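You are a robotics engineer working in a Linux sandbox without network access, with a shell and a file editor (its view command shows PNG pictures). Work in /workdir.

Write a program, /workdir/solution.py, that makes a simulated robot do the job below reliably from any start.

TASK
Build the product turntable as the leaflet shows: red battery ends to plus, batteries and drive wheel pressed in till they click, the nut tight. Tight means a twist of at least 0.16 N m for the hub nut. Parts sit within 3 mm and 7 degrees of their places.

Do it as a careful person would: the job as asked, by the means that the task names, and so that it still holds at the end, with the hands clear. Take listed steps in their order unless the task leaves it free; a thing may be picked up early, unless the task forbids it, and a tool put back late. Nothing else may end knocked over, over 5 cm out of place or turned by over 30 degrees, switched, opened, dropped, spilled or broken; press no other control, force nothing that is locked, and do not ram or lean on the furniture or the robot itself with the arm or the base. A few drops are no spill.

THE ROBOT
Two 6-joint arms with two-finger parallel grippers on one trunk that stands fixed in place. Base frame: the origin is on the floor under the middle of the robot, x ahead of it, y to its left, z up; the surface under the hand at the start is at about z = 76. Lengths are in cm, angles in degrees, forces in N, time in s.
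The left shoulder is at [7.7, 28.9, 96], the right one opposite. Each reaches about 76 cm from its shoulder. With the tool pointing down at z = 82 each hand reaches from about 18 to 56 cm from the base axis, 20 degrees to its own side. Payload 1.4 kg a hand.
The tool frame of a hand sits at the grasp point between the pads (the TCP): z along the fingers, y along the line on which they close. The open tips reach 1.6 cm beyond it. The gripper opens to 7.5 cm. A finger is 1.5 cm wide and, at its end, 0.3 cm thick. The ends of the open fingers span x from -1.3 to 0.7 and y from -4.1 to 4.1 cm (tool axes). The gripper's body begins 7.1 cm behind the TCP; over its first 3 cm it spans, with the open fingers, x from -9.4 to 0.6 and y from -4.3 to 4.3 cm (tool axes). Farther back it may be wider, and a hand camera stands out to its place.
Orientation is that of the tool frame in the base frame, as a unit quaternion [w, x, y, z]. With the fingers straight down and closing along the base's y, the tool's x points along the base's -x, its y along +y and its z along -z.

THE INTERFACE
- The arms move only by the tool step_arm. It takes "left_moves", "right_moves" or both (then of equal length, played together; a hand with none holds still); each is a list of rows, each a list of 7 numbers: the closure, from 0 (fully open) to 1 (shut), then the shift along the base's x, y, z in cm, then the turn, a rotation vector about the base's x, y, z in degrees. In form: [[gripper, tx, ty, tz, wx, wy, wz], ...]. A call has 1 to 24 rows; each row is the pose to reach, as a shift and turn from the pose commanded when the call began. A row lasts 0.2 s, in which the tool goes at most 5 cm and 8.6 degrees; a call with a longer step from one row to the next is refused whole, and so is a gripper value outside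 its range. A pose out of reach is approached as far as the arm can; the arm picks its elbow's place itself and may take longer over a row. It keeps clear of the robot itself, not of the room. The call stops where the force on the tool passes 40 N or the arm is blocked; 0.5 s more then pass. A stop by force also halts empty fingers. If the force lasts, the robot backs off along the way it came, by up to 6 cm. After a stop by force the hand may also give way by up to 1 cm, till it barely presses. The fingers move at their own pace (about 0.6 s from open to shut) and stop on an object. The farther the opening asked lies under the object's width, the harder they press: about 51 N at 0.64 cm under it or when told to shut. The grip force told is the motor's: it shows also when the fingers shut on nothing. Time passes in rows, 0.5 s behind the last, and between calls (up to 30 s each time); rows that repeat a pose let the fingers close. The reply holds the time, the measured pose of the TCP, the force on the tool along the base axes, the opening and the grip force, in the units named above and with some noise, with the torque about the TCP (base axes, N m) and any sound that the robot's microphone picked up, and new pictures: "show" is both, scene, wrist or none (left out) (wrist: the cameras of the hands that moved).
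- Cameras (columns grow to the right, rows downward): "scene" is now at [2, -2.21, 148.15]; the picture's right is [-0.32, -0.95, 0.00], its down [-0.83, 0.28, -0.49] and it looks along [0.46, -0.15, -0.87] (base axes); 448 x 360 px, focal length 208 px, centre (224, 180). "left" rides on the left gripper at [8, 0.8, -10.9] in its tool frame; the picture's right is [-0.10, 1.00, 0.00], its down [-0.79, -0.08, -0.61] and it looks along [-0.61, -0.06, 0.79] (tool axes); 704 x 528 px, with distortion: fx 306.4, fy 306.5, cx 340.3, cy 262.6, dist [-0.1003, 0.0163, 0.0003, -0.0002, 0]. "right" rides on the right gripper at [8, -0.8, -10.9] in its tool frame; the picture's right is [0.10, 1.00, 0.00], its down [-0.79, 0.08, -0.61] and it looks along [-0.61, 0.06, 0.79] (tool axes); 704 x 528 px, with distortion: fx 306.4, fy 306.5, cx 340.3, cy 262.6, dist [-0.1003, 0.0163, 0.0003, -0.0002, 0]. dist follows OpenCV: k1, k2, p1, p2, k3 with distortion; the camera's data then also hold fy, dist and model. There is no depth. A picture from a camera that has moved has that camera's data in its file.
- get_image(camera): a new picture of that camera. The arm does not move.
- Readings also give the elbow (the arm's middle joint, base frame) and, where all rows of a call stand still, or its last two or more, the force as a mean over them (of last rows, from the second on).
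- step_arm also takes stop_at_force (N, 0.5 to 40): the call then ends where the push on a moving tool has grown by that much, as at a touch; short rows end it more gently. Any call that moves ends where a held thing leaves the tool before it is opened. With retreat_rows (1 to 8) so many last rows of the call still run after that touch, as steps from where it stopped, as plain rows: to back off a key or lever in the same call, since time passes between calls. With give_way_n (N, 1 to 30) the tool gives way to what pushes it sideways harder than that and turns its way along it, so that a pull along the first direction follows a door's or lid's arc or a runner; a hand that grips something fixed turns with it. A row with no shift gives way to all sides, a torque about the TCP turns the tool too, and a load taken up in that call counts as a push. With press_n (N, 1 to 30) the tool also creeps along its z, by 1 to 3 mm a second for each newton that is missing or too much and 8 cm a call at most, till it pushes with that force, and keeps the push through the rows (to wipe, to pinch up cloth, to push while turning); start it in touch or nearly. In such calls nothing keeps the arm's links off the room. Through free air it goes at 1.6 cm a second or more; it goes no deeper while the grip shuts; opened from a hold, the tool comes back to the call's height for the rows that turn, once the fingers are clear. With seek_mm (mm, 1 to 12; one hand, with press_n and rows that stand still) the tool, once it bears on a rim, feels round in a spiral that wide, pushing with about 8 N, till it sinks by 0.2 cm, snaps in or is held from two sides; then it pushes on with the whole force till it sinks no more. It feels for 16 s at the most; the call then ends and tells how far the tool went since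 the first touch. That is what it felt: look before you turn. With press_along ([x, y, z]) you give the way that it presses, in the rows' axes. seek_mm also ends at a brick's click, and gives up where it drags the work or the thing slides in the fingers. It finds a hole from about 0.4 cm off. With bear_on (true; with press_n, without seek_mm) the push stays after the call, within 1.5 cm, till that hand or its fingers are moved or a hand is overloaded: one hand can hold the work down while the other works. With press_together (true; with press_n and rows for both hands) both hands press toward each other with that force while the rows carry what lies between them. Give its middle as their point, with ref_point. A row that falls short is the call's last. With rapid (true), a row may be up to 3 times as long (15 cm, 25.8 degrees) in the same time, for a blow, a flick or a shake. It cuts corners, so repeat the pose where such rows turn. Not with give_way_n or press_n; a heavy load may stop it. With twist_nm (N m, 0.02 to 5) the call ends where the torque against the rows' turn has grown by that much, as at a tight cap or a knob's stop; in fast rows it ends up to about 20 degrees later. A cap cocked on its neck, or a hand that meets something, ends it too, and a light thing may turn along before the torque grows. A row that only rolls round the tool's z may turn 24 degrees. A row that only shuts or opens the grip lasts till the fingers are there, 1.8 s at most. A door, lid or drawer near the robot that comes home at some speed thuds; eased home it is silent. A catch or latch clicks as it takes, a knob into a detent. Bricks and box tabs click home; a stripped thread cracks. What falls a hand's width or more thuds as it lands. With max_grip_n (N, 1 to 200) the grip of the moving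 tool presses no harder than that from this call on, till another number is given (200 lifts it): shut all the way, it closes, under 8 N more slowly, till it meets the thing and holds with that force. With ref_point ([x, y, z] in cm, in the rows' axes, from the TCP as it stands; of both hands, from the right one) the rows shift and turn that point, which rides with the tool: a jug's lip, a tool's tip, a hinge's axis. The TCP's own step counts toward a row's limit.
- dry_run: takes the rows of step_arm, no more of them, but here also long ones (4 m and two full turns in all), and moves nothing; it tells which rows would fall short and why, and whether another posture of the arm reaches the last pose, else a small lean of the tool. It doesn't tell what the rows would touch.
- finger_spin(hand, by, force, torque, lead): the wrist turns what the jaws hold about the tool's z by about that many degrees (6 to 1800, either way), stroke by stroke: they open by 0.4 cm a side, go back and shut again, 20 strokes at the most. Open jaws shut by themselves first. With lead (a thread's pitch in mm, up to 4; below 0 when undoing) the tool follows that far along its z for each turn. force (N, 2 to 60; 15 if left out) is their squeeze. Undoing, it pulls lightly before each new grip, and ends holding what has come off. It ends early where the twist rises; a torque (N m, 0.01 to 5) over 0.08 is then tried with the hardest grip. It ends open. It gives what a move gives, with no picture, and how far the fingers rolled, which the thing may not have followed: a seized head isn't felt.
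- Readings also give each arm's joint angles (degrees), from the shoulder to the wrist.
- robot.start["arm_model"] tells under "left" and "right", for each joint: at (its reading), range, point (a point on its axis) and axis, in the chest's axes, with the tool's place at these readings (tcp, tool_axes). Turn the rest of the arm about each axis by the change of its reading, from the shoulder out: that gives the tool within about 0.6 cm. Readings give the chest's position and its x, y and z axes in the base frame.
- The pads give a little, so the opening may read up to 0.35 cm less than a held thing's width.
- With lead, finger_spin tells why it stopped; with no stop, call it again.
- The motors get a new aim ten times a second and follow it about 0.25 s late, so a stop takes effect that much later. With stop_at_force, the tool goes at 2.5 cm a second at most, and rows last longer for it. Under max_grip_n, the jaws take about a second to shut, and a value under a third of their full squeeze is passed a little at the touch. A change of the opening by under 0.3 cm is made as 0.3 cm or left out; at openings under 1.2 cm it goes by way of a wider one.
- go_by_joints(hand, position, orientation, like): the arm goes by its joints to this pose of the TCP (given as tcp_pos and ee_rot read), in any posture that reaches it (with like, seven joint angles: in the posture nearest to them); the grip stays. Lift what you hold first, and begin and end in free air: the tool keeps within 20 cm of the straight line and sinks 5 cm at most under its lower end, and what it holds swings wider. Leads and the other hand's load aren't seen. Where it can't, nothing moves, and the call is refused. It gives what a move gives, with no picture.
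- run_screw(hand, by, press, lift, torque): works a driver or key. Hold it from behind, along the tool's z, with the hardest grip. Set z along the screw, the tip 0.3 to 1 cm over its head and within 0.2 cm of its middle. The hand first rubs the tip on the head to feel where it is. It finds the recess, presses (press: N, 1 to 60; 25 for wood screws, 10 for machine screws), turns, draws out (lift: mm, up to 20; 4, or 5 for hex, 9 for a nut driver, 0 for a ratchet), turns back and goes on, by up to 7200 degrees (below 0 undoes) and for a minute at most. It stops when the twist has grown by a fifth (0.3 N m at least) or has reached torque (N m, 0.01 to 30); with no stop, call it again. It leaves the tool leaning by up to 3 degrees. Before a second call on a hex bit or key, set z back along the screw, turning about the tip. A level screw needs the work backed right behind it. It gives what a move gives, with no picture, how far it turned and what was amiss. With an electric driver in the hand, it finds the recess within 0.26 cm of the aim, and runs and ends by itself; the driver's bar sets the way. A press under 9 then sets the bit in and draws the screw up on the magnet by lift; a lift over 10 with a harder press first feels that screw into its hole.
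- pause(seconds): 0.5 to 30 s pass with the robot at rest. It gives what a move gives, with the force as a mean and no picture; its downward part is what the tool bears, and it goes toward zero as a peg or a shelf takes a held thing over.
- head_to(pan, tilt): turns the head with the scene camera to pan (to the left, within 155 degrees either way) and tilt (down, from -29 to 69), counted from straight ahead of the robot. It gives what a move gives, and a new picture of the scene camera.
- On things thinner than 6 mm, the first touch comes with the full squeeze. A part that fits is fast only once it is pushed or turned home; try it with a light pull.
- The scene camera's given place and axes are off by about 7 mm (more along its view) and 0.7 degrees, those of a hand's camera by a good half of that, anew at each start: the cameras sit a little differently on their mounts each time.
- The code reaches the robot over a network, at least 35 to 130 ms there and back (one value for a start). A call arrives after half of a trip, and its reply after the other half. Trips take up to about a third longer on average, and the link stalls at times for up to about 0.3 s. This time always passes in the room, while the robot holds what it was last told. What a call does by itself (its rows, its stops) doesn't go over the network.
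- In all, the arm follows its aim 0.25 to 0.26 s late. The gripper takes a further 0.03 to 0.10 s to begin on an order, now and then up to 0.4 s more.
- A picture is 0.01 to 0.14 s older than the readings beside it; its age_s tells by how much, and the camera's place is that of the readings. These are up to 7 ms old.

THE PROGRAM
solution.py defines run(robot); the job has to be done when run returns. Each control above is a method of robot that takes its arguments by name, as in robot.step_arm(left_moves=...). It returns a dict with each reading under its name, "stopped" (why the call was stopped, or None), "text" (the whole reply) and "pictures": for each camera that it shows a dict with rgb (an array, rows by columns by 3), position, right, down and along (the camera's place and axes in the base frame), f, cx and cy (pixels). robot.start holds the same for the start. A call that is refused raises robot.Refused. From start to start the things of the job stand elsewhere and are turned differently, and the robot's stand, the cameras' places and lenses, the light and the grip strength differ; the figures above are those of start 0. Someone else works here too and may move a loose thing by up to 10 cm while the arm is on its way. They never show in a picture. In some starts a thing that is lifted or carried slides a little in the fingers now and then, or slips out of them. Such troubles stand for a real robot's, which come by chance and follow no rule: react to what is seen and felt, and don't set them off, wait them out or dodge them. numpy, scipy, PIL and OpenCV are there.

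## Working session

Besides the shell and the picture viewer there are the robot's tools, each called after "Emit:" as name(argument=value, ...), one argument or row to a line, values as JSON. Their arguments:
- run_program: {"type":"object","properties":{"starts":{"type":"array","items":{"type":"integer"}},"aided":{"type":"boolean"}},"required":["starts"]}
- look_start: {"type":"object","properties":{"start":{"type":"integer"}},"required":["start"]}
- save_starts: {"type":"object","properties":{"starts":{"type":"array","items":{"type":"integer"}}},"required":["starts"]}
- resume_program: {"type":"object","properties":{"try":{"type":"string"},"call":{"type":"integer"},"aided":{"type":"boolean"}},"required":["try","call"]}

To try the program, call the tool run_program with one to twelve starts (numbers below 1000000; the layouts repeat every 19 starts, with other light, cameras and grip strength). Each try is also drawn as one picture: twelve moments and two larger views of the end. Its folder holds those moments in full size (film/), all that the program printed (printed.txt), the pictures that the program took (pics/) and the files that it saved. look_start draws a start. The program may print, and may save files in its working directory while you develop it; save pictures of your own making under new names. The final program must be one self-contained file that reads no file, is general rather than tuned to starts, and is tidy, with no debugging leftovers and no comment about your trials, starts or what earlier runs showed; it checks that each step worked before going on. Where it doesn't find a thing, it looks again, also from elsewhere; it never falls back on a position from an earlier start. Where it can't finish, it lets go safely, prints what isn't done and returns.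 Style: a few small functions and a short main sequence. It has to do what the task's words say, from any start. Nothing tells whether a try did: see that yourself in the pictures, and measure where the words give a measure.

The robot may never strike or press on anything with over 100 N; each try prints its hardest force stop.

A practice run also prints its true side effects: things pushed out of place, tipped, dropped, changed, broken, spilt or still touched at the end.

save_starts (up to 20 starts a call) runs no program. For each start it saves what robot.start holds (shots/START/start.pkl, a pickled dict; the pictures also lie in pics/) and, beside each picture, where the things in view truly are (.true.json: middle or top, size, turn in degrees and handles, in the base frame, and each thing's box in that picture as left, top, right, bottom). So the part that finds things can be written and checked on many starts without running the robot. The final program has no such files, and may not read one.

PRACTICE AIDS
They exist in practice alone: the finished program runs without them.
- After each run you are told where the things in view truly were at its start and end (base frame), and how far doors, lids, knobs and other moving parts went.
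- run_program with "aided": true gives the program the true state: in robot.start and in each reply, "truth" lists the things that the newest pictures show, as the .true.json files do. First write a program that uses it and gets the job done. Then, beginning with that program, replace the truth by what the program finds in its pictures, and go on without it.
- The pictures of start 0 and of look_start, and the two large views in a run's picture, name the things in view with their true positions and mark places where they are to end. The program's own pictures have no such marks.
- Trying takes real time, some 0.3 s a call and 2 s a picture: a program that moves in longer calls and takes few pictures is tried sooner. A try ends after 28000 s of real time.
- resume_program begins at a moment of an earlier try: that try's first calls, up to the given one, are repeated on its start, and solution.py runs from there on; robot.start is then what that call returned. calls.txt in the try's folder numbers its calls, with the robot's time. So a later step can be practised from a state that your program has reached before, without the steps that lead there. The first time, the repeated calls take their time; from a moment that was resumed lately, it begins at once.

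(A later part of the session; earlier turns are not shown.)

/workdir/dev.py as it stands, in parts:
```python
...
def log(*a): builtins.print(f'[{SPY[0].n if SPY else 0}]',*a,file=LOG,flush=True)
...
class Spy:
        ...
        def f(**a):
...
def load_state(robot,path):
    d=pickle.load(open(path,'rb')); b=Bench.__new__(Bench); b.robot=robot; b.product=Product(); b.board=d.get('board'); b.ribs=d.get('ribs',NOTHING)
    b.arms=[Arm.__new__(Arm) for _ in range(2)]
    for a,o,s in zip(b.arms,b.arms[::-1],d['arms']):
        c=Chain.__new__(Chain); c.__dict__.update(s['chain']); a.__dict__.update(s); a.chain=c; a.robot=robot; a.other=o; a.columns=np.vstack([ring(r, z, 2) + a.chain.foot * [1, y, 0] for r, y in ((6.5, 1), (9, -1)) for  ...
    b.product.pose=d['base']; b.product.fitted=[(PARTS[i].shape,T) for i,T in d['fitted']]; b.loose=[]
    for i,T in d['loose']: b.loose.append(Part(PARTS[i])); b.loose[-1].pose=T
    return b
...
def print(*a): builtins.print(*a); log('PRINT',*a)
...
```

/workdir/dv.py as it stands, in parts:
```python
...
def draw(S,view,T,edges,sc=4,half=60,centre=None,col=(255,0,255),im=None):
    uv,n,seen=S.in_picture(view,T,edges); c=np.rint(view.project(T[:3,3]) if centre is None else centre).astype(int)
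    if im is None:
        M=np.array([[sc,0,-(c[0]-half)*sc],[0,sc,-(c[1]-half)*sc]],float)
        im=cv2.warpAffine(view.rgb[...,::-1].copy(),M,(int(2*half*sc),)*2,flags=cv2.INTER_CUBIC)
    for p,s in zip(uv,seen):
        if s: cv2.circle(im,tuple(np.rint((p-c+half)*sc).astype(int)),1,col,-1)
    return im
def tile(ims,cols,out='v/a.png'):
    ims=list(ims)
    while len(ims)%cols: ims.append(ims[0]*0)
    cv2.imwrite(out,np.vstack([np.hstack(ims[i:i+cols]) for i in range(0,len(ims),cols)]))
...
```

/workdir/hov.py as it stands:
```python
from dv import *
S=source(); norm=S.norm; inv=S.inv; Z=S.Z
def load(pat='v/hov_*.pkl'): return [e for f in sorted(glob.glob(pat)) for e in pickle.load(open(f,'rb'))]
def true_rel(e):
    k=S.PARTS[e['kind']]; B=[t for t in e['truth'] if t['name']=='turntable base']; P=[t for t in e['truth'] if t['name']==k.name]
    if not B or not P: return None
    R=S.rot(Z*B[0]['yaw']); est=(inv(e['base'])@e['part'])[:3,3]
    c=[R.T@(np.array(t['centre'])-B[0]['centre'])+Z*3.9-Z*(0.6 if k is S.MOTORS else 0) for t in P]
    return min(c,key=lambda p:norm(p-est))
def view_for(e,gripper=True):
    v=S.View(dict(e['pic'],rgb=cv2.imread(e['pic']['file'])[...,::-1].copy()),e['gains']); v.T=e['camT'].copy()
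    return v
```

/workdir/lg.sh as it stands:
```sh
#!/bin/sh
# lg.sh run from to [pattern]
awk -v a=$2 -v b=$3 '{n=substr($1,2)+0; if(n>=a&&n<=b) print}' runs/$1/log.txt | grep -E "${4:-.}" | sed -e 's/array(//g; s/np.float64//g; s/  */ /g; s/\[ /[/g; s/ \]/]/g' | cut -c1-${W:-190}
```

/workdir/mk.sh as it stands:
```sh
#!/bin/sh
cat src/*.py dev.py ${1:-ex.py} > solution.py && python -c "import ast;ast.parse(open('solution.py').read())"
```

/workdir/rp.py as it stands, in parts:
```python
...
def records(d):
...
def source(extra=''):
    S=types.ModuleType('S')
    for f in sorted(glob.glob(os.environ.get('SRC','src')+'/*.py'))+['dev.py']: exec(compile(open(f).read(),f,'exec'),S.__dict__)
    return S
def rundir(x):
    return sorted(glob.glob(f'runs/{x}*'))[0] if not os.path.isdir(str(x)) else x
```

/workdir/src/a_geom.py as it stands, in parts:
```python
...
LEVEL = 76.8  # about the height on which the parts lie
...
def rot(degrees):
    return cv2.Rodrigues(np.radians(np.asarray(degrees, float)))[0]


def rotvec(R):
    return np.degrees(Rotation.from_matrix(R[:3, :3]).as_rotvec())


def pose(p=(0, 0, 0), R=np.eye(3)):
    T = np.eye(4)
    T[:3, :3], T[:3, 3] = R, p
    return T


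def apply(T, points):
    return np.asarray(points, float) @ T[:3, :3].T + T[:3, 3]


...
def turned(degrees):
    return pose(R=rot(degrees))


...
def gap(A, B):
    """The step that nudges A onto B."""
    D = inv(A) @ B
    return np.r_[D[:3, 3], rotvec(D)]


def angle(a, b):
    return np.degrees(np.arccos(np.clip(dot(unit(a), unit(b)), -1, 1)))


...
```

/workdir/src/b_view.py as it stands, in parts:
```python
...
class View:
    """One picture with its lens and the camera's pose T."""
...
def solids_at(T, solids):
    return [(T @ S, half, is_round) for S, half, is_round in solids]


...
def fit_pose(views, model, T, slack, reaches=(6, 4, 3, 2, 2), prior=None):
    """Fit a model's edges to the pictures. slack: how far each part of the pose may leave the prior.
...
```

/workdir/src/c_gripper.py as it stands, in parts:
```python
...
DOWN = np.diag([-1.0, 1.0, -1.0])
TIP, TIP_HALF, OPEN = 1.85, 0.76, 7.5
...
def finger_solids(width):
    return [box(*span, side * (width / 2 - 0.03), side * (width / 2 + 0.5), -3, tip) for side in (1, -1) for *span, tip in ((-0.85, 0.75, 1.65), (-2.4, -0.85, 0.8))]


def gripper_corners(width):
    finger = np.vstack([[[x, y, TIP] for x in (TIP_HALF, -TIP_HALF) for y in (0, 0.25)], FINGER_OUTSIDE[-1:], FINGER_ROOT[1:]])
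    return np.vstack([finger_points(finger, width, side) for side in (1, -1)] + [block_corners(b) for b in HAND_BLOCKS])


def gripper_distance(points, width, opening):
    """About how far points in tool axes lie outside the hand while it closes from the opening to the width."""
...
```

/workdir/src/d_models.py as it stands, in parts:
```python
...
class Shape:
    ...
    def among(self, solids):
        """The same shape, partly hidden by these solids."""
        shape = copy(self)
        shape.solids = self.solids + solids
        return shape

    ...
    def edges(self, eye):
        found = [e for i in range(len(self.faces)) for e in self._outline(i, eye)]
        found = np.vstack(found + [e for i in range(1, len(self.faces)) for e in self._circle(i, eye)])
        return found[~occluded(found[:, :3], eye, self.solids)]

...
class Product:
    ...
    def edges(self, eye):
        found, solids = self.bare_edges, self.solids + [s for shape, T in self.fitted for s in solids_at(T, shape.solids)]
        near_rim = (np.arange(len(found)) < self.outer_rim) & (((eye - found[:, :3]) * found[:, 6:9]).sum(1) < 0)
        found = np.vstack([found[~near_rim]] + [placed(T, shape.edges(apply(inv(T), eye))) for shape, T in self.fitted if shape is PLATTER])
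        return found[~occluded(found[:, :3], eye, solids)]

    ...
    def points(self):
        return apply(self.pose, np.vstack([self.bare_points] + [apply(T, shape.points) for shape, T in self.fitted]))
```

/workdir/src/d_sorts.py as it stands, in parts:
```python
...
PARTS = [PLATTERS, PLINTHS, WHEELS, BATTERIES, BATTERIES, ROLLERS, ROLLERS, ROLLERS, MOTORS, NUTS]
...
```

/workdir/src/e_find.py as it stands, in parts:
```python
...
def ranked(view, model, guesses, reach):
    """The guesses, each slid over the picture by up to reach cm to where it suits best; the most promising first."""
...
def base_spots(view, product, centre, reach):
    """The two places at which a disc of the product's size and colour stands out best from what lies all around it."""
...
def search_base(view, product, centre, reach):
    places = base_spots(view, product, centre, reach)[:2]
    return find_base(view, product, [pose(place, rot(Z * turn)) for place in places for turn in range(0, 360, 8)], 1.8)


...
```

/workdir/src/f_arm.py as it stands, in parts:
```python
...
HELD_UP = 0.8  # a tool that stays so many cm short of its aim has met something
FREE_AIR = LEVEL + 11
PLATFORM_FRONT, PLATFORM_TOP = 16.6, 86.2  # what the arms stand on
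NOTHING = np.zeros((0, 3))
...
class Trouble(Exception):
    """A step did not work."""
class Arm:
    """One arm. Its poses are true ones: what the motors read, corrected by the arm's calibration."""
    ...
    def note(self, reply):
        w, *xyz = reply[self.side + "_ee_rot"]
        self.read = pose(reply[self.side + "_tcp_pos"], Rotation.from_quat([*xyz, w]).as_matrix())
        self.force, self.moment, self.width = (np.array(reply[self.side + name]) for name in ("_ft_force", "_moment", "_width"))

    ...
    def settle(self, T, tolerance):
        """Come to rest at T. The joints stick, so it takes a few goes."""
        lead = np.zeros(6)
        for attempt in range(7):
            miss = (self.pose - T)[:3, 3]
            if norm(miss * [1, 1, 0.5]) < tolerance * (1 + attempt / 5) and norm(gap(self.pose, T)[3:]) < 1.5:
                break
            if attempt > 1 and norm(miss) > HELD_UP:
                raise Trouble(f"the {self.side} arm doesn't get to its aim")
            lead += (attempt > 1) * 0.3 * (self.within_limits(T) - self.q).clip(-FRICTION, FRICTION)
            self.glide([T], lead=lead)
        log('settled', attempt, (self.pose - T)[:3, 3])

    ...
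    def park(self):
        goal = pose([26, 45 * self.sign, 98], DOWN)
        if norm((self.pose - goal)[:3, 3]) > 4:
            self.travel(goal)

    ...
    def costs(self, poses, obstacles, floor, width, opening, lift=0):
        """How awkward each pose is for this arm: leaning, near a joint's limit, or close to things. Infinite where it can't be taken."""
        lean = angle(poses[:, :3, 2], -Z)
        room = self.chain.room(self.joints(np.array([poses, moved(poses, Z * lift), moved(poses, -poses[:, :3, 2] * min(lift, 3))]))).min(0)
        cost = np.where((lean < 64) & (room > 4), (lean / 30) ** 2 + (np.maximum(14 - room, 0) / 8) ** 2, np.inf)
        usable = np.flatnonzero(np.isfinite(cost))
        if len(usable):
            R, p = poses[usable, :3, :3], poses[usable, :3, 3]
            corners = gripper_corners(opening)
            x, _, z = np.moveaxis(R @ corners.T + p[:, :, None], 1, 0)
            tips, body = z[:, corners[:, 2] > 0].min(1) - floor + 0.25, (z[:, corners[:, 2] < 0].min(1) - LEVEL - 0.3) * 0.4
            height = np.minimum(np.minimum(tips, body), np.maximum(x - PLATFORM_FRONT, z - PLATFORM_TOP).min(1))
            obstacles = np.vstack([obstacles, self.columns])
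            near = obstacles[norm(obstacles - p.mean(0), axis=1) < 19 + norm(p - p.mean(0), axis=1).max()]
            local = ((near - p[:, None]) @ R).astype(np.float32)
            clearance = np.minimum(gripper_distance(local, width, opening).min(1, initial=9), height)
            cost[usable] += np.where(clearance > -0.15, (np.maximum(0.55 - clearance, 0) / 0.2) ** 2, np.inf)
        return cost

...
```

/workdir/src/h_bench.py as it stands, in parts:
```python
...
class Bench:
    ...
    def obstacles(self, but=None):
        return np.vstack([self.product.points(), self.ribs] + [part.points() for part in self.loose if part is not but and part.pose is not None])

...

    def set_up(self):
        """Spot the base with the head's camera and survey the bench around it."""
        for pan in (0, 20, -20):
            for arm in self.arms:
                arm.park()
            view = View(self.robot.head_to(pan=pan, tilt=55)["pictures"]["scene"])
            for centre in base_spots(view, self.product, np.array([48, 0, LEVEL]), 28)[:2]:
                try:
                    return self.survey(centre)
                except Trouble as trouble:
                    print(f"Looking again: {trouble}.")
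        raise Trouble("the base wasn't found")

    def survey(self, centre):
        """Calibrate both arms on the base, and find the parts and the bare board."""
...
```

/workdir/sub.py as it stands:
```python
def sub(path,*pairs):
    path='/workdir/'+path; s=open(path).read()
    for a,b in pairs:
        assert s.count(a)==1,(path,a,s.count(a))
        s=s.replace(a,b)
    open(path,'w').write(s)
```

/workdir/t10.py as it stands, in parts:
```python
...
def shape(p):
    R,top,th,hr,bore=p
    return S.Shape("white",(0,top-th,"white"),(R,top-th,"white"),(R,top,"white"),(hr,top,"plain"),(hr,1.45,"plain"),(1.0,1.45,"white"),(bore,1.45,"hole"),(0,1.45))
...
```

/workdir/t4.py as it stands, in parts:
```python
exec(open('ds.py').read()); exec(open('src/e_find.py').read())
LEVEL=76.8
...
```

```bash
cd /workdir && W=200 ./lg.sh 034_start66 176 184 ; echo; W=200 ./lg.sh 034_start66 1000 1030 "plan|PRINT|>>|fused|see_part|hold|at part|width"; echo;  W=200 ./lg.sh 034_start70 50 96 "plan|PRINT|>>|hold|miss|peck|press"
```

```text
[177] settled 2 [0.14 0.02 0.]
[178] see_part 0.6 [-0.05 0.1 0.2] 0.5
[179] settled 1 [-0.08 0.08 -0.13]
[181] settled 1 [-0.06 0.1 -0.05]
[181] at part [0.11 -0.04 -0.03 0.13 0.2 -0.27] [-1.3 0.8 -1.4]
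[182] width 4.77 5.1
[183] >> step_arm stopped in row 3 (left hand): the held thing left the tool; the commanded pose is now the measured one stopped in row 3 (left hand): the held thing left the tool; the commanded pose 
[183] PRINT Trying again: the left arm was stopped: stopped in row 3 (left hand): the held thing left the tool; the commanded pose is now the measured one.

[1008] fused [57.86 -5.39 79.02] [-0.01 -0. 1.] 1.0 [([57.9, -5.5, 78.9], -129.0, 0)]
[1008] plan plinth to 0 right grip 12 take 1.9 end 1.5 total 3.4 direct 3.4 [36.02 -0.46 83.89] [-0.01 0.02 1.]
[1011] see_part 0.97 [-0.21 0.09 -0.15] 0.8
[1013] see_part 0.88 [-0.15 0.26 -0.04] 2.4
[1016] at part [0.08 -0.02 -0.15 0.09 0.13 -0.25] [0.3 0.6 0.8]
[1017] width 5.26 5.4
[1019] hold 0.35 [-0.86 -0.08 0.11 -0.19 19.01 0.11] [0.13 -0.08 2.63]
[1021] hold 0.55 [0.02 0. 0.03 0.06 -0.45 0.] [0.12 -0.08 2.59]
[1021] PRINT Trying again: the plinth is held askew.

[53] hold 0.5 [-0.01 -0.03 0.01 0.34 -7.72 0.12] [0.18 0.04 1.77]
[53] peck 0 battery aim [0. 0.01] at [-0.08 0. 0.95] chance 0.01 err [-0.23 0.02 0.1] ray [0.94 -0.09 -0.33] [([-0.9, 2.7, 2.8]), 15)]
[56] hold 0.79 [-0.05 -0. 0.04 0.17 -0.85 0.] [0.12 0.03 1.74]
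[56] miss [-0.07 0.08 -0.22] [-0.17 0.48 0.03] [([-0.7, 2.7, 3.]), 13)]
[61] hold 0.56 [-0.04 -0.01 0.02 -0.37 -9.82 0.14] [0.1 0.02 1.71]
[61] peck 1 battery aim [0.24 -0.02] at [0.37 0.01 0.92] chance 0.00 err [-0.3 0.03 0.15] ray [0.94 -0.09 -0.33] [([-0.5, 2.7, 2.7]), 18)]
[64] hold 0.85 [-0.01 0.01 0.07 -0.2 0.05 -0.] [0.03 0.03 1.72]
[64] miss [0.2 0.06 -0.13] [2.44 1.58 -0.83] [([-0.6, 2.7, 3.1]), 16)]
[72] hold 0.76 [0.01 -0. 0.01 -0.07 -1.4 -0.] [0.05 0.03 1.69]
[72] miss [0.08 -0.11 -0.45] [1.88 2.84 -1.01] [([-0.7, 2.6, 2.8]), 18)]
[80] hold 0.74 [0.01 -0. 0.03 -0.1 -0.33 -0.] [0.03 0.03 1.7]
[80] miss [0.02 0.06 0.04] [2.81 2.72 -1.22] [([-0.8, 2.7, 3.3]), 18)]
[88] hold 0.76 [0.01 0. 0.02 -0.03 -0.91 0.] [0.03 0.03 1.69]
[88] miss [0.09 0.15 -0.04] [3.1 3.24 -1.15] [([-0.7, 2.8, 3.2]), 19)]
[95] PRINT Trying again: the battery doesn't come to rest over its place.
```

```bash
cd /workdir && cat > z3.py <<'EOF'
from dv import *
S=source(); d=rundir(sys.argv[1]); rec=records(d); b=S.load_state(None,d+'/state_0.pkl')
for c in map(int,sys.argv[2:]):
    k,a,o=rec[c]; side=[x for x in a if x.endswith('moves')][0][:-6]; arm=b.arms[side=='right']; arm.note(o)
    T=arm.pose; print(c,side,'tcp',T[:3,3],'z',T[:3,2],'x',T[:3,0],'elbow',o[side+'_elbow'],'q',o[side+'_joint angles'],'F',o[side+'_ft_force'],len(a[side+'_moves']),np.array(a[side+'_moves'][-1]))
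    P=S.apply(T,S.gripper_corners(arm.width)); print('   min x corner',P[P[:,0].argmin()],'min z',P[P[:,2].argmin()],'cam',(T@arm.mount)[:3,3],'wrist',S.apply(T,arm.chain.wrist_in_tool))
EOF
python z3.py 034_start64 1332 1344 1356 1386 1398 1400; python z3.py 034_start66 36 38 39; grep -h "robot's body" runs/03*/log.txt | cut -c1-10,60-200 | wc -l; grep "robot's body" runs/03*/log.txt | cut -c1-40 
```

```text
1332 right tcp [22.96 -9.04 84.66] z [ 0.01 -0.28 -0.96] x [ 0.02 -0.96  0.28] elbow [12.81, -17.22, 119.29] q [62.2, 28.3, 0.0, 106.4, 57.2, 97.1, -28.2] F [0.2, -0.4, 1.0] 9 [  0.45   0.51  -0.29  -1.91 -16.63  -2.65  -5.44]
   min x corner [ 17.65   6.13 103.06] min z [20.67 -8.89 82.65] cam [ 23.43 -13.66  96.38] wrist [22.62 -0.16 99.38]
1344 right tcp [22.89 -9.21 84.2 ] z [ 0.02 -0.25 -0.97] x [-0.03 -0.97  0.25] elbow [12.6, -17.7, 119.5] q [61.7, 27.0, 0.0, 108.7, 54.3, 96.7, -26.1] F [0.6, -0.5, 1.1] 9 [  0.45   0.52  -0.49  -1.92 -14.81  -3.31  -8.42]
   min x corner [ 17.58  -5.02 105.73] min z [20.65 -8.89 82.16] cam [ 22.92 -14.21  95.78] wrist [22.67 -0.78 99.19]
1356 right tcp [22.87 -9.44 83.95] z [ 0.03 -0.2  -0.98] x [ 0.03 -0.98  0.2 ] elbow [12.01, -18.9, 120.19] q [61.4, 23.7, 0.0, 112.9, 50.1, 95.7, -29.9] F [0.4, 0.3, 1.4] 10 [  0.45   0.32   0.59  -2.3  -20.98  -5.87 -17.47]
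   min x corner [ 17.12   4.02 103.52] min z [20.62 -9.13 81.93] cam [ 23.21 -15.07  95.23] wrist [22.22 -1.88 99.39]
1386 right tcp [ 22.84 -10.02  83.51] z [ 0.04 -0.08 -1.  ] x [ 0.07 -0.99  0.08] elbow [11.01, -21.51, 121.2] q [59.6, 17.4, 0.0, 120.8, 42.2, 92.8, -34.7] F [-0.4, -0.1, 2.2] 9 [  0.45   0.17   0.31  -2.42 -14.17  -5.21 -15.04]
   min x corner [ 16.48   0.77 104.49] min z [20.57 -9.58 81.52] cam [ 23.45 -16.91  94.05] wrist [21.85 -4.37 99.72]
1398 right tcp [22.85 -9.95 83.22] z [ 0.01 -0.09 -1.  ] x [-0.34 -0.94  0.08] elbow [12.28, -20.6, 120.71] q [56.2, 20.6, 0.0, 117.2, 44.0, 92.3, -14.0] F [-1.1, -0.8, 2.9] 8 [  0.45   0.52  -1.39  -1.68  -5.74  -2.1  -14.93]
   min x corner [ 17.09 -17.45  97.89] min z [20.97 -8.63 81.21] cam [ 20.5  -16.42  93.78] wrist [24.1  -4.29 99.41]
1400 right tcp [ 23.17 -10.05  81.05] z [ 0.01 -0.12 -0.99] x [-0.34 -0.93  0.11] elbow [13.31, -19.21, 120.01] q [55.9, 24.8, 0.0, 117.6, 40.7, 93.0, -14.0] F [-2.0, -2.7, 2.0] 4 [ 0.45  0.35 -0.06 -2.2  -1.14 -0.12  0.18]
   min x corner [ 17.46 -17.16  95.94] min z [21.29 -8.79 79.01] cam [ 20.86 -16.24  91.79] wrist [24.5  -3.96 97.08]
36 left tcp [55.63 17.73 81.41] z [ 0.09 -0.11 -0.99] x [-0.65  0.75 -0.14] elbow [31.8, 22.71, 105.1] q [15.8, 69.8, 0.0, 32.5, 69.8, 86.5, -29.7] F [-11.2, 3.7, -1.1] 4 [ 0.65  0.15 -0.38 -2.16  2.43  1.83 -0.17]
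   min x corner [46.08 25.41 93.85] min z [56.45 19.11 79.47] cam [50.03 25.28 91.12] wrist [57.01 16.25 98.49]
38 left tcp [55.16 17.71 80.3 ] z [ 0.07 -0.09 -0.99] x [-0.65  0.75 -0.12] elbow [31.7, 22.5, 104.99] q [16.2, 70.0, 0.0, 34.8, 68.5, 87.2, -29.7] F [9.5, -2.7, -0.8] 2 [ 0.65  0.27 -0.26  0.67  0.08 -1.74 -0.13]
   min x corner [45.84 25.23 93.  ] min z [55.97 19.11 78.36] cam [49.76 25.12 90.21] wrist [56.78 15.92 97.32]
39 left tcp [55.14 17.7  80.28] z [ 0.07 -0.09 -0.99] x [-0.65  0.75 -0.12] elbow [31.7, 22.5, 104.99] q [16.2, 70.0, 0.0, 34.8, 68.5, 87.2, -29.7] F [6.6, -2.2, -0.8] 1 [ 0.65 -0.    0.02 -0.   -0.09  0.03  0.17]
   min x corner [45.83 25.24 92.98] min z [55.95 19.1  78.34] cam [49.74 25.13 90.18] wrist [56.77 15.94 97.3 ]
23
runs/030_start30/log.txt:[62] >> step_ar
runs/030_start30/log.txt:[64] >> step_ar
runs/030_start30/log.txt:[68] >> step_ar
runs/030_start31/log.txt:[66] >> step_ar
runs/030_start31/log.txt:[74] >> step_ar
runs/031_start0/log.txt:[1] [21, 0, 80] 
runs/031_start0/log.txt:[1] [21, 0, 83] 
runs/031_start0/log.txt:[1] [21, 0, 86] 
runs/031_start0/log.txt:[1] [6, 5, 98] [
runs/031_start0/log.txt:[1] [10, 5, 98] 
runs/031_start0/log.txt:[1] [13, 5, 98] 
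runs/031_start0/log.txt:[1] [26, 14, 82]
runs/031_start0/log.txt:[1] [26, 22, 82]
runs/031_start0/log.txt:[1] [26, 30, 82]
runs/031_start0/log.txt:[1] [26, 40, 82]
runs/032_start41/log.txt:[158] >> step_a
runs/032_start41/log.txt:[169] >> step_a
runs/032_start41/log.txt:[180] >> step_a
runs/032_start50/log.txt:[415] >> step_a
runs/034_start64/log.txt:[1332] >> step_
runs/034_start64/log.txt:[1344] >> step_
runs/034_start64/log.txt:[1356] >> step_
runs/034_start64/log.txt:[1386] >> step_
```

```bash
cd /workdir && grep "robot's body\|^\[1\] \[" runs/031_start0/log.txt | cut -c1-220 | head -40; for r in 030_start30:62 030_start30:64 030_start30:68 030_start31:66 030_start31:74 032_start41:158 032_start41:169 032_start41:180 032_start50:415; do echo $r; python z3.py ${r%:*} ${r#*:} 2>&1 | tail -2 | cut -c1-170; done; ls runs/034_start64/pics | head -5
```

```text
[1] [21, 0, 80] [9.5, 0, 80] [16.5  0.  80. ] left hand would fall short: row 10, 11, 12, 13, 14, 15, 16, 17, 18, 19, 20, 21, 22, 23, 24 (row 10: the arm would meet the robot's body; short by 0.7 
[1] [21, 0, 83] [9.5, 0, 83] [16.5  0.  83. ] left hand would fall short: row 10, 11, 12, 13, 14, 15, 16, 17, 18, 19, 20, 21, 22, 23, 24 (row 10: the arm would meet the robot's body; short by 0.6 
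[1] [21, 0, 86] [9.5, 0, 86] [16.5  0.  86. ] left hand would fall short: row 10, 11, 12, 13, 14, 15, 16, 17, 18, 19, 20, 21, 22, 23, 24 (row 10: the arm would meet the robot's body; short by 0.6 
[1] [21, 0, 88] [9.5, 0, 88] None every row is in reach
[1] [21, 0, 90] [9.5, 0, 90] None every row is in reach
[1] [21, 0, 92] [9.5, 0, 92] None every row is in reach
[1] [21, 0, 94] [9.5, 0, 94] None every row is in reach
[1] [6, 5, 98] [6, 5, 86.5] [ 6.  5. 87.] left hand would fall short: row 23, 24 (row 23: the arm would meet the robot's body; short by 0.5 cm and 0.0 degrees; no clear posture reaches the las
[1] [10, 5, 98] [10, 5, 86.5] [10.  5. 87.] left hand would fall short: row 23, 24 (row 23: the arm would meet the robot's body; short by 0.5 cm and 0.0 degrees; no clear posture reaches the las
[1] [13, 5, 98] [13, 5, 86.5] [13.  5. 87.] left hand would fall short: row 23, 24 (row 23: the arm would meet the robot's body; short by 0.5 cm and 0.0 degrees; no clear posture reaches the las
[1] [26, 14, 82] [14.5, 14, 82] [16.5 14.  82. ] left hand would fall short: row 20, 21, 22, 23, 24 (row 20: the arm would meet the robot's body; short by 0.6 cm and 0.0 degrees; no clear posture rea
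[1] [26, 22, 82] [14.5, 22, 82] [16.5 22.  82. ] left hand would fall short: row 20, 21, 22, 23, 24 (row 20: the arm would meet the robot's body; short by 0.6 cm and 0.0 degrees; no clear posture rea
[1] [26, 30, 82] [14.5, 30, 82] [22. 30. 82.] left hand would fall short: row 9, 10, 11, 12, 13, 14, 15, 16, 17, 18, 19, 20, 21, 22, 23, 24 (row 9: the arm would meet the robot's body; short by 0.
[1] [26, 40, 82] [14.5, 40, 82] [16.5 40.  82. ] left hand would fall short: row 20, 21, 22, 23, 24 (row 20: the arm would meet the robot's body; short by 0.7 cm and 0.0 degrees; no clear posture rea
030_start30:62
62 left tcp [19.28 24.88 88.06] z [-0.01 -0.   -1.  ] x [-0.11  0.99 -0.  ] elbow [0.49, 33.91, 120.9] q [35.2, -19.4, 0.0, 143.3, 53.9, 89.1, -48.7] F [-0.3, 0.8, 0.7] 2
   min x corner [13.11 24.95 93.5 ] min z [23.17 26.05 86.19] cam [18.99 33.07 98.33] wrist [ 19.84  20.51 104.7 ]
030_start30:64
64 left tcp [18.44 27.01 89.06] z [-0.02  0.   -1.  ] x [-0.83  0.56  0.02] elbow [0.1, 32.11, 121.11] q [19.1, -18.3, 0.0, 140.4, 56.8, 88.9, -14.7] F [-1.6, 1.1, -1.6] 
   min x corner [ 8.99 30.86 99.97] min z [21.26 29.91 87.15] cam [12.17 31.99 99.47] wrist [ 22.47  24.54 105.6 ]
030_start30:68
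68 right tcp [20.24 25.43 83.66] z [-0.18  0.33 -0.92] x [ 0.98  0.04 -0.18] elbow [12.49, -6.51, 110.08] q [74.6, 57.8, 0.0, 53.8, 51.3, 73.9, -104.9] F [-2.5, -6.4, 0.5
   min x corner [11.81 18.68 88.96] min z [20.59 24.1  81.11] cam [30.08 22.67 92.31] wrist [18.98 19.7  99.84]
030_start31:66
66 right tcp [21.25  0.07 85.99] z [-0.05  0.16 -0.99] x [ 0.31 -0.94 -0.17] elbow [10.61, -19.91, 120.8] q [65.4, 20.1, 0.0, 108.3, 44.7, 84.8, -43.1] F [0.7, -0.6, 1.0]
   min x corner [13.29  5.79 92.85] min z [17.59 -1.6  84.03] cam [25.53 -9.19 95.6 ] wrist [ 20.77   1.46 103.12]
030_start31:74
74 left tcp [21.26 19.21 85.9 ] z [ 0.01 -0.16 -0.99] x [-0.11  0.98 -0.16] elbow [3.39, 32.09, 121.79] q [38.7, -11.8, 0.0, 142.8, 42.2, 82.0, -42.5] F [-0.4, -0.5, -0.9
   min x corner [15.03 20.14 91.17] min z [25.17 20.09 83.92] cam [21.5  28.29 95.25] wrist [ 21.6   17.58 103.02]
032_start41:158
158 right tcp [26.97 -0.55 86.73] z [ 0.56 -0.02 -0.83] x [ 0.83 -0.01  0.56] elbow [9.2, -19.71, 120.9] q [72.5, 19.4, 0.0, 123.9, 31.9, 123.7, -106.7] F [1.4, -0.5, 2.1
   min x corner [ 6.66 -4.8  99.64] min z [27.42  1.52 84.75] cam [ 27.27   0.66 100.35] wrist [13.99 -0.17 98.01]
032_start41:169
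169 right tcp [26.85 -0.29 86.97] z [ 0.56 -0.02 -0.83] x [ 0.83 -0.01  0.56] elbow [9.21, -19.7, 120.89] q [72.9, 19.5, 0.0, 123.1, 32.8, 123.8, -106.1] F [-0.3, -0.9, 1
   min x corner [ 6.51 -4.51 99.85] min z [27.31  1.78 84.99] cam [ 27.13   0.91 100.59] wrist [13.85  0.11 98.23]
032_start41:180
180 right tcp [26.45 -0.87 86.96] z [ 0.55 -0.04 -0.83] x [ 0.83 -0.02  0.56] elbow [9.09, -19.79, 120.9] q [73.3, 19.2, 0.0, 123.1, 34.8, 123.6, -104.5] F [1.1, -0.8, 2.
   min x corner [  6.17  -4.63 100.07] min z [26.92  1.17 84.96] cam [ 26.87   0.5  100.57] wrist [13.56 -0.14 98.33]
032_start50:415
415 left tcp [20.51  2.94 88.02] z [-0.08 -0.15 -0.98] x [ 0.3   0.94 -0.17] elbow [9.5, 23.09, 121.79] q [63.1, 12.6, 0.0, 112.5, 48.4, 80.8, -42.0] F [-0.4, 0.5, 1.8] 2
   min x corner [12.76 -2.87 95.05] min z [24.39  2.12 85.95] cam [24.96 12.57 97.77] wrist [ 20.52   1.37 105.15]
000_left.json
000_left.png
000_right.json
000_right.png
000_scene.json
```

```bash
cd /workdir && cat v/mk?.txt; cat > ex.py <<'EOF'
import re
def _run(robot):
    arm=Arm(robot,'right'); S=arm.read
    def probe(x,y,yaw,cl=0.45):
        R=rot(Z*yaw)@DOWN; w=rotvec(R@S[:3,:3].T).tolist()
        zs=np.linspace(92,77.3,22)
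        rows=[[cl,*(np.array(p)-S[:3,3]).tolist(),*w] for p in [[35,y,98],[x,y,96]]+[[x,y,z] for z in zs]]
        try: t=robot.r.dry_run(right_moves=rows)['text']
        except robot.Refused as e: return 'ref'
        m=re.search(r'\(row (\d+): ([^;]*)',t)
        return '-' if not m else ('%.1f'%([98,96]+list(zs))[int(m[1])-1])+('' if 'body' in m[2] else '?')
    for yaw in (-45,0,45,90,135,170):
        log('yaw',yaw,'x_tool',(rot(Z*yaw)@DOWN)[:3,0],[(x,probe(x,-10,yaw)) for x in (19,21,22,23,24,25,27)])
    for y in (10,3,-4,-16,-22,-29):
        log('y',y,[(x,probe(x,y,90)) for x in (19,21,22,23,24,25,27)])
    for cl in (0,1):
        log('cl',cl,[(x,probe(x,-10,90,cl)) for x in (19,21,22,23,24,25,27)])
EOF
./mk.sh
```

```text
(no output)
```

Emit:
run_program(
  starts=[64],
  aided=true,
)

```text
start 64: the program ran to its end; ended at 6 s after 98 calls; force stops 0; side effects: none; picture: runs/035_start64/film.png
truly, at the start (base frame, cm): turntable base middle [35.5, -11.8, 80.7], turned -90.0 degrees; roller middle [23.3, -1.0, 77.8], turned 17.0 degrees; roller middle [30.1, 11.6, 77.8], turned -156.0 degrees; roller middle [40.7, 4.3, 78.6], turned 40.0 degrees; motor middle [50.8, 11.6, 78.4], turned -14.0 degrees; platter middle [47.1, -36.0, 78.2], turned 169.0 degrees; plinth middle [47.5, -21.8, 78.9], turned -90.0 degrees; battery middle [50.8, -12.8, 77.5], turned -64.0 degrees; battery middle [44.5, 0.5, 78.3], turned 13.0 degrees; drive wheel middle [36.0, 11.3, 77.3], turned -90.0 degrees; hub nut middle [23.8, -9.7, 77.5], turned -16.0 degrees; birch work board middle [37.5, -14.0, 76.4], turned -90.0 degrees; ribbed parts board middle [36.5, 3.2, 77.2], turned -90.0 degrees; demonstration ear block middle [51.5, 38.4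, 78.1], turned -90.0 degrees; turntable leaflet middle [72.0, 2.3, 89.3], turned -104.0 degrees
truly, at the end (base frame, cm): turntable base middle [35.5, -11.8, 80.7], turned -90.0 degrees; roller middle [23.3, -1.0, 77.8], turned 17.0 degrees; roller middle [30.1, 11.6, 77.8], turned -156.0 degrees; roller middle [40.7, 4.3, 78.6], turned 40.0 degrees; motor middle [50.8, 11.6, 78.4], turned -14.0 degrees; platter middle [47.1, -36.0, 78.2], turned 169.0 degrees; plinth middle [47.5, -21.8, 78.9], turned -90.0 degrees; battery middle [50.8, -12.8, 77.5], turned -64.0 degrees; battery middle [44.5, 0.5, 78.3], turned 13.0 degrees; drive wheel middle [36.0, 11.3, 77.3], turned -90.0 degrees; hub nut middle [23.8, -9.7, 77.5], turned -16.0 degrees; birch work board middle [37.5, -14.0, 76.4], turned -90.0 degrees; ribbed parts board middle [36.5, 3.2, 77.2], turned -90.0 degrees; demonstration ear block middle [51.5, 38.4, 78.1], turned -90.0 degrees; turntable leaflet middle [72.0, 2.3, 89.3], turned -104.0 degrees
```

```bash
cd /workdir; cat runs/035_start64/log.txt | cut -c1-250; cat v/mk?.txt
```

```text
[0] yaw -45 x_tool [-0.71  0.71  0.  ] [(19, '87.1'), (21, '80.8'), (22, '-'), (23, '-'), (24, '-'), (25, '-'), (27, '-')]
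[0] yaw 0 x_tool [-1.  0.  0.] [(19, '-'), (21, '-'), (22, '-'), (23, '-'), (24, '-'), (25, '-'), (27, '-')]
[0] yaw 45 x_tool [-0.71 -0.71  0.  ] [(19, '87.1'), (21, '80.8'), (22, '-'), (23, '-'), (24, '-'), (25, '-'), (27, '-')]
[0] yaw 90 x_tool [-0. -1.  0.] [(19, '87.1'), (21, '83.6'), (22, '81.5'), (23, '-'), (24, '-'), (25, '-'), (27, '-')]
[0] yaw 135 x_tool [ 0.71 -0.71  0.  ] [(19, '87.1'), (21, '85.0'), (22, '83.6'), (23, '82.9'), (24, '81.5'), (25, '80.8'), (27, '80.1')]
[0] yaw 170 x_tool [ 0.98 -0.17  0.  ] [(19, '98.0?'), (21, '98.0?'), (22, '98.0?'), (23, '98.0?'), (24, '98.0?'), (25, '98.0?'), (27, '98.0?')]
[0] y 10 [(19, '98.0?'), (21, '98.0?'), (22, '98.0?'), (23, '98.0?'), (24, '98.0?'), (25, '98.0?'), (27, '98.0?')]
[0] y 3 [(19, '98.0?'), (21, '98.0?'), (22, '98.0?'), (23, '98.0?'), (24, '98.0?'), (25, '98.0?'), (27, '98.0?')]
[0] y -4 [(19, '98.0?'), (21, '98.0?'), (22, '98.0?'), (23, '98.0?'), (24, '98.0?'), (25, '98.0?'), (27, '98.0?')]
[0] y -16 [(19, '87.1'), (21, '83.6'), (22, '81.5'), (23, '-'), (24, '-'), (25, '-'), (27, '-')]
[0] y -22 [(19, '87.1'), (21, '83.6'), (22, '81.5'), (23, '-'), (24, '-'), (25, '-'), (27, '-')]
[0] y -29 [(19, '87.1'), (21, '83.6'), (22, '81.5'), (23, '-'), (24, '-'), (25, '-'), (27, '-')]
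[0] cl 0 [(19, '87.1'), (21, '83.6'), (22, '81.5'), (23, '-'), (24, '-'), (25, '-'), (27, '-')]
[0] cl 1 [(19, '87.1'), (21, '83.6'), (22, '81.5'), (23, '-'), (24, '-'), (25, '-'), (27, '-')]
```

```bash
cd /workdir && : > ex.py && python - <<'EOF'
from sub import sub
sub('src/f_arm.py',
("PLATFORM_FRONT, PLATFORM_TOP = 16.6, 86.2","PLATFORM_FRONT, PLATFORM_TOP = 17.6, 86.6"),
("if attempt > 1 and norm(miss) > HELD_UP:","if attempt > 3 and norm(miss) > HELD_UP:"),
("""            obstacles = np.vstack([obstacles, self.columns])
            near = obstacles[norm(obstacles - p.mean(0), axis=1) < 19 + norm(p - p.mean(0), axis=1).max()]
            local = ((near - p[:, None]) @ R).astype(np.float32)
            clearance = np.minimum(gripper_distance(local, width, opening).min(1, initial=9), height)
""","""            for points, span in ((obstacles, opening), (self.columns, OPEN)):
                near = points[norm(points - p.mean(0), axis=1) < 19 + norm(p - p.mean(0), axis=1).max()]
                local = ((near - p[:, None]) @ R).astype(np.float32)
                clearance = np.minimum(gripper_distance(local, width, span).min(1, initial=9), clearance)
"""),
("height = np.minimum(np.minimum(tips, body)","clearance = np.minimum(np.minimum(tips, body)"))
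sub('src/h_bench.py',
('''    def set_up(self):
        """Spot the base with the head's camera and survey the bench around it."""
        for pan in (0, 20, -20):
            for arm in self.arms:
                arm.park()
            view = View(self.robot.head_to(pan=pan, tilt=55)["pictures"]["scene"])
            for centre in base_spots(view, self.product, np.array([48, 0, LEVEL]), 28)[:2]:
                try:
                    return self.survey(centre)
                except Trouble as trouble:
                    print(f"Looking again: {trouble}.")
        raise Trouble("the base wasn't found")
''','''    def leads(self):
        """Where to search for the base: at what the head's camera spots, and then all along the bench."""
        for pan in (0, 20, -20):
            for arm in self.arms:
                arm.park()
            view = View(self.robot.head_to(pan=pan, tilt=55)["pictures"]["scene"])
            yield from base_spots(view, self.product, np.array([46, 0, LEVEL]), 26)
        yield from (np.array([38, y, LEVEL]) for y in (0, 20, -20))

    def set_up(self):
        for centre in self.leads():
            try:
                return self.survey(centre)
            except Trouble as trouble:
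                print(f"Looking again: {trouble}.")
        raise Trouble("the base wasn't found")
'''))
sub('src/e_find.py',("places = base_spots(view, product, centre, reach)[:2]","places = base_spots(view, product, centre, reach)"))
EOF
cat ev.py | head -40; cat t30.py | head -30; cat v/mk?.txt
```

```text
from rp import *
import sys,time
def truth_of(rec):
    T=[]
    for k,a,o in rec:
        for t in o.get('truth') or []:
            if not any(t['name']==u['name'] and t['centre']==u['centre'] for u in T): T.append(t)
    return T
if __name__=='__main__':
  for d in sys.argv[1:]:
    S=source(); R=Robot(d); R.warned=True; t0=time.time()
    b=S.Bench(S.Spy(R))
    try: b.set_up()
    except (End,S.Trouble) as e: print(d,repr(e))
    T=truth_of(R.rec)
    if b.product.pose is None: continue
    off=b.product.pose[:3,3]-[t for t in T if t['name']=='turntable base'][0]['centre']; off[2]=0
    print(d,'%.0fs'%(time.time()-t0),'offset',off,[a.errors for a in b.arms])
    out=[]
    for p in b.loose:
        if p.pose is None: out.append(p.kind.name+' NONE'); continue
        c=p.pose[:3,3]+(p.pose[:3,2]*.6 if p.kind.name=='motor' else 0)-off
        t=min([t for t in T if t['name']==p.kind.name],key=lambda t:np.linalg.norm(c-t['centre']))
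        out.append(f"{p.kind.name[:5]} {np.round(c-t['centre'],1)} t{S.angle(p.pose[:3,2],S.Z):.0f}/{t.get('tilt')}")
    print('   ',' | '.join(out))
# planner on the surveyed states of run 030
from dv import *
import time
S=source(); Z=S.Z
S.log=lambda *a: msgs.append(a)
for s in sys.argv[1:]:
    b=S.load_state(None,f'runs/030_start{s}/state_1.pkl'); out=[]; t0=time.time()
    for seat in S.SEATS:
        for k in range(4):
            part=S.easiest_part(b,seat.kind,0); msgs=[]
            try: c=S.plan(b,part,seat,0)
            except S.Trouble as e: out.append(seat.kind.name[:3]+':FAIL'); b.loose.remove(part); break
            m=msgs[-1]; w=m[7].split()
            if not c.to_seat or float(w[1])+float(w[3])>3: out.append(f"{seat.kind.name[:3]}{'' if c.to_seat else '>'}:{m[4][0]}{m[6]}({w[1]}+{w[3]})@{S.angle((c.start@c.grip.T)[:3,2],-Z):.0f}/{S.angle((c.end@c.grip.T)[:3,2],-Z):.0f}")
            if c.to_seat: b.loose.remove(part); b.product.fitted.append((part.shape,S.inv(b.product.pose)@c.end)); break
            a=c.end[:3,2]; a=Z if a[2]>.7 else S.unit(a*[1,1,0]); part.pose=S.along([*c.end[:2,3],76.8+part.shape.resting_height(a)],a)
        if seat.kind is S.NUTS:
            arm,st=S.longest_stroke(b); out.append(f'turn:{arm.side[0]}{len(st)*10-10}@{S.angle(st[0][:3,2],-Z):.0f}')
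    print(s,int(s)%19,' '.join(out),'%.0fs'%(time.time()-t0),flush=True)
runs/034_start66 145 1123
runs/034_start64 260 1719
```

```bash
cd /workdir && cat > h6.py <<'EOF'
"""track the hold's tilt through each recorded episode with the current source; show jumps"""
from hov import *
import collections,types
G=collections.defaultdict(list); prev=None; h=None
for e in load(sys.argv[1]):
    k=S.PARTS[e['kind']]
    if e['what']=='see_part': continue
    if len(sys.argv)>2 and k.name[:3] not in sys.argv[2:]: continue
    T=e['tool']@(e['before'][0] if e['before'][0] is not None else S.pose(e['hold'][:3,3],e['grip'][:3,:3].T))
    hold0=inv(e['tool'])@T; v=view_for(e); closing=hold0[1,:3]
    jump=S.gap(hold0,e['hold'])[3:]@closing
    if abs(jump)<4: continue
    model=k.shape.among(S.solids_at(inv(hold0),S.finger_solids(e['width']))).edges
    slack=np.r_[0.1-0.05*abs(closing),0.5+1.5*abs(closing)]; out=[]
    for tilt in (0,-8,8,-18,18):
        start=T@S.turned(closing*tilt); f=[]
        for guess in [start]+S.ranked(v,model,[start],1):
            U,q=S.fit_pose([v],model,guess,slack,(4,3,2,2)); f.append((q-.08*(guess is not start),S.gap(T,U)[3:]@closing))
        out.append('%.2f@%.0f'%max(f))
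    t=[t['tilt'] for t in e['truth'] if t['name']==k.name and norm(np.array(t['centre'])-e['part'][:3,3])<3.5]
    print(e['run'][-2:],e['i'],k.name,e['what'],'jump %.0f'%jump,*out,'| tilt before %.0f after %.0f true'%(S.angle(T[:3,2],Z),S.angle(e['part'][:3,2],Z)),t)
EOF
python h6.py 'v/hov_03*.pkl' | sort -k3,3 -s; cat v/mk?.txt
```

```text
40 49 battery take jump 10 0.76@0 0.60@-9 0.66@8 0.41@-21 0.47@20 | tilt before 92 after 103 true [2]
40 89 battery look_down jump 10 0.47@-1 0.51@-9 0.43@9 0.37@-21 0.48@18 | tilt before 90 after 99 true [16]
40 113 battery look_down jump 8 0.30@0 0.13@-8 0.33@5 0.15@-16 0.20@18 | tilt before 89 after 97 true [16]
40 116 battery look_down jump -9 0.32@1 0.32@-7 0.40@5 0.40@-16 0.39@18 | tilt before 90 after 81 true [22]
40 123 battery look_down jump -5 0.55@-0 0.54@-7 0.49@7 0.38@-18 0.18@21 | tilt before 90 after 85 true [13]
40 126 battery look_down jump 9 0.65@-1 0.53@-6 0.52@9 0.34@-17 0.27@15 | tilt before 90 after 98 true [11]
40 189 battery look_down jump 11 0.80@0 0.58@-8 0.54@5 0.39@-19 0.41@21 | tilt before 90 after 101 true [46]
40 232 battery look_down jump 11 0.46@-1 0.51@-7 0.35@11 0.27@-20 0.27@14 | tilt before 90 after 100 true [53]
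40 268 battery look_down jump 10 0.39@-1 0.41@-7 0.35@11 0.34@-18 0.20@18 | tilt before 90 after 99 true [55]
40 391 battery take jump 16 0.26@-1 0.11@-8 0.26@5 0.13@-17 0.28@18 | tilt before 91 after 107 true [123]
40 472 battery look_down jump 15 0.33@-1 0.23@-8 0.40@7 0.11@-18 0.38@17 | tilt before 91 after 106 true [45]
40 534 battery look_down jump 5 0.40@-1 0.18@-8 0.35@7 0.16@-22 0.32@15 | tilt before 91 after 96 true [133]
40 616 battery look_down jump 16 0.33@-0 0.17@-7 0.35@7 0.08@-18 0.31@14 | tilt before 90 after 106 true [131]
40 647 battery look_down jump 5 0.36@-1 0.18@-8 0.33@8 0.07@-18 0.39@16 | tilt before 90 after 96 true [126]
40 656 battery look_down jump 23 0.27@4 0.44@-3 0.23@9 0.13@-18 0.12@19 | tilt before 89 after 112 true [125]
42 103 battery look_down jump 19 0.32@0 0.15@-8 0.27@6 0.13@-18 0.35@17 | tilt before 89 after 108 true [25]
42 268 battery look_down jump 6 0.37@-0 0.20@-12 0.46@6 0.12@-19 0.43@14 | tilt before 90 after 96 true [22]
42 283 battery look_down jump 20 0.41@1 0.30@-5 0.40@5 0.31@-19 0.32@18 | tilt before 90 after 110 true [24]
50 53 battery look_down jump 10 0.90@-0 0.53@-8 0.67@4 0.31@-21 0.38@21 | tilt before 90 after 99 true [11]
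50 83 battery look_down jump 14 0.37@-1 0.55@-10 0.26@7 0.38@-19 0.37@21 | tilt before 90 after 104 true [16]
50 102 battery look_down jump 22 0.44@1 0.31@-7 0.19@8 0.18@-21 0.20@21 | tilt before 89 after 112 true [28]
50 144 battery look_down jump 17 0.74@-0 0.42@-8 0.49@5 0.29@-19 0.35@16 | tilt before 90 after 107 true [10]
50 237 motor take jump 5 0.77@5 0.55@-10 0.76@6 0.55@-20 0.34@18 | tilt before 7 after 2 true [0]
64 897 motor look_down jump -5 0.53@0 0.64@-5 0.46@5 0.34@-19 0.32@20 | tilt before 0 after 5 true [2]
66 276 motor look_down jump -10 0.53@0 0.69@-10 0.35@7 0.62@-19 0.33@18 | tilt before 1 after 10 true [3]
66 279 motor look_down jump -7 0.62@-0 0.75@-7 0.62@9 0.51@-18 0.47@16 | tilt before 1 after 7 true [8]
66 1019 plinth take jump 19 0.21@-2 0.23@-9 0.25@6 0.24@-20 0.26@18 | tilt before 4 after 22 true [1]
66 546 roller look_down jump 18 0.47@0 0.49@-8 0.54@8 0.49@-18 0.61@18 | tilt before 90 after 90 true [10]
runs/034_start66 145 1123
runs/034_start64 260 1719
```

```bash
cd /workdir && cat > z4.py <<'EOF'
from hov import *
ims=[]
for e in load(f'v/hov_034_start{sys.argv[1]}.pkl'):
    if e['i'] in map(int,sys.argv[2:]):
        k=S.PARTS[e['kind']]; v=view_for(e); T=e['part']
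        im=draw(S,v,T,k.shape.edges(S.apply(inv(T),v.T[:3,3])),sc=float(os.environ.get('SC',1.3)),half=int(221/float(os.environ.get('SC',1.3)))); ims.append(cv2.resize(im,(440,440)))
tile(ims,3)
EOF
python z4.py 66 1013 1019 1021
```

```text
(no output)
```

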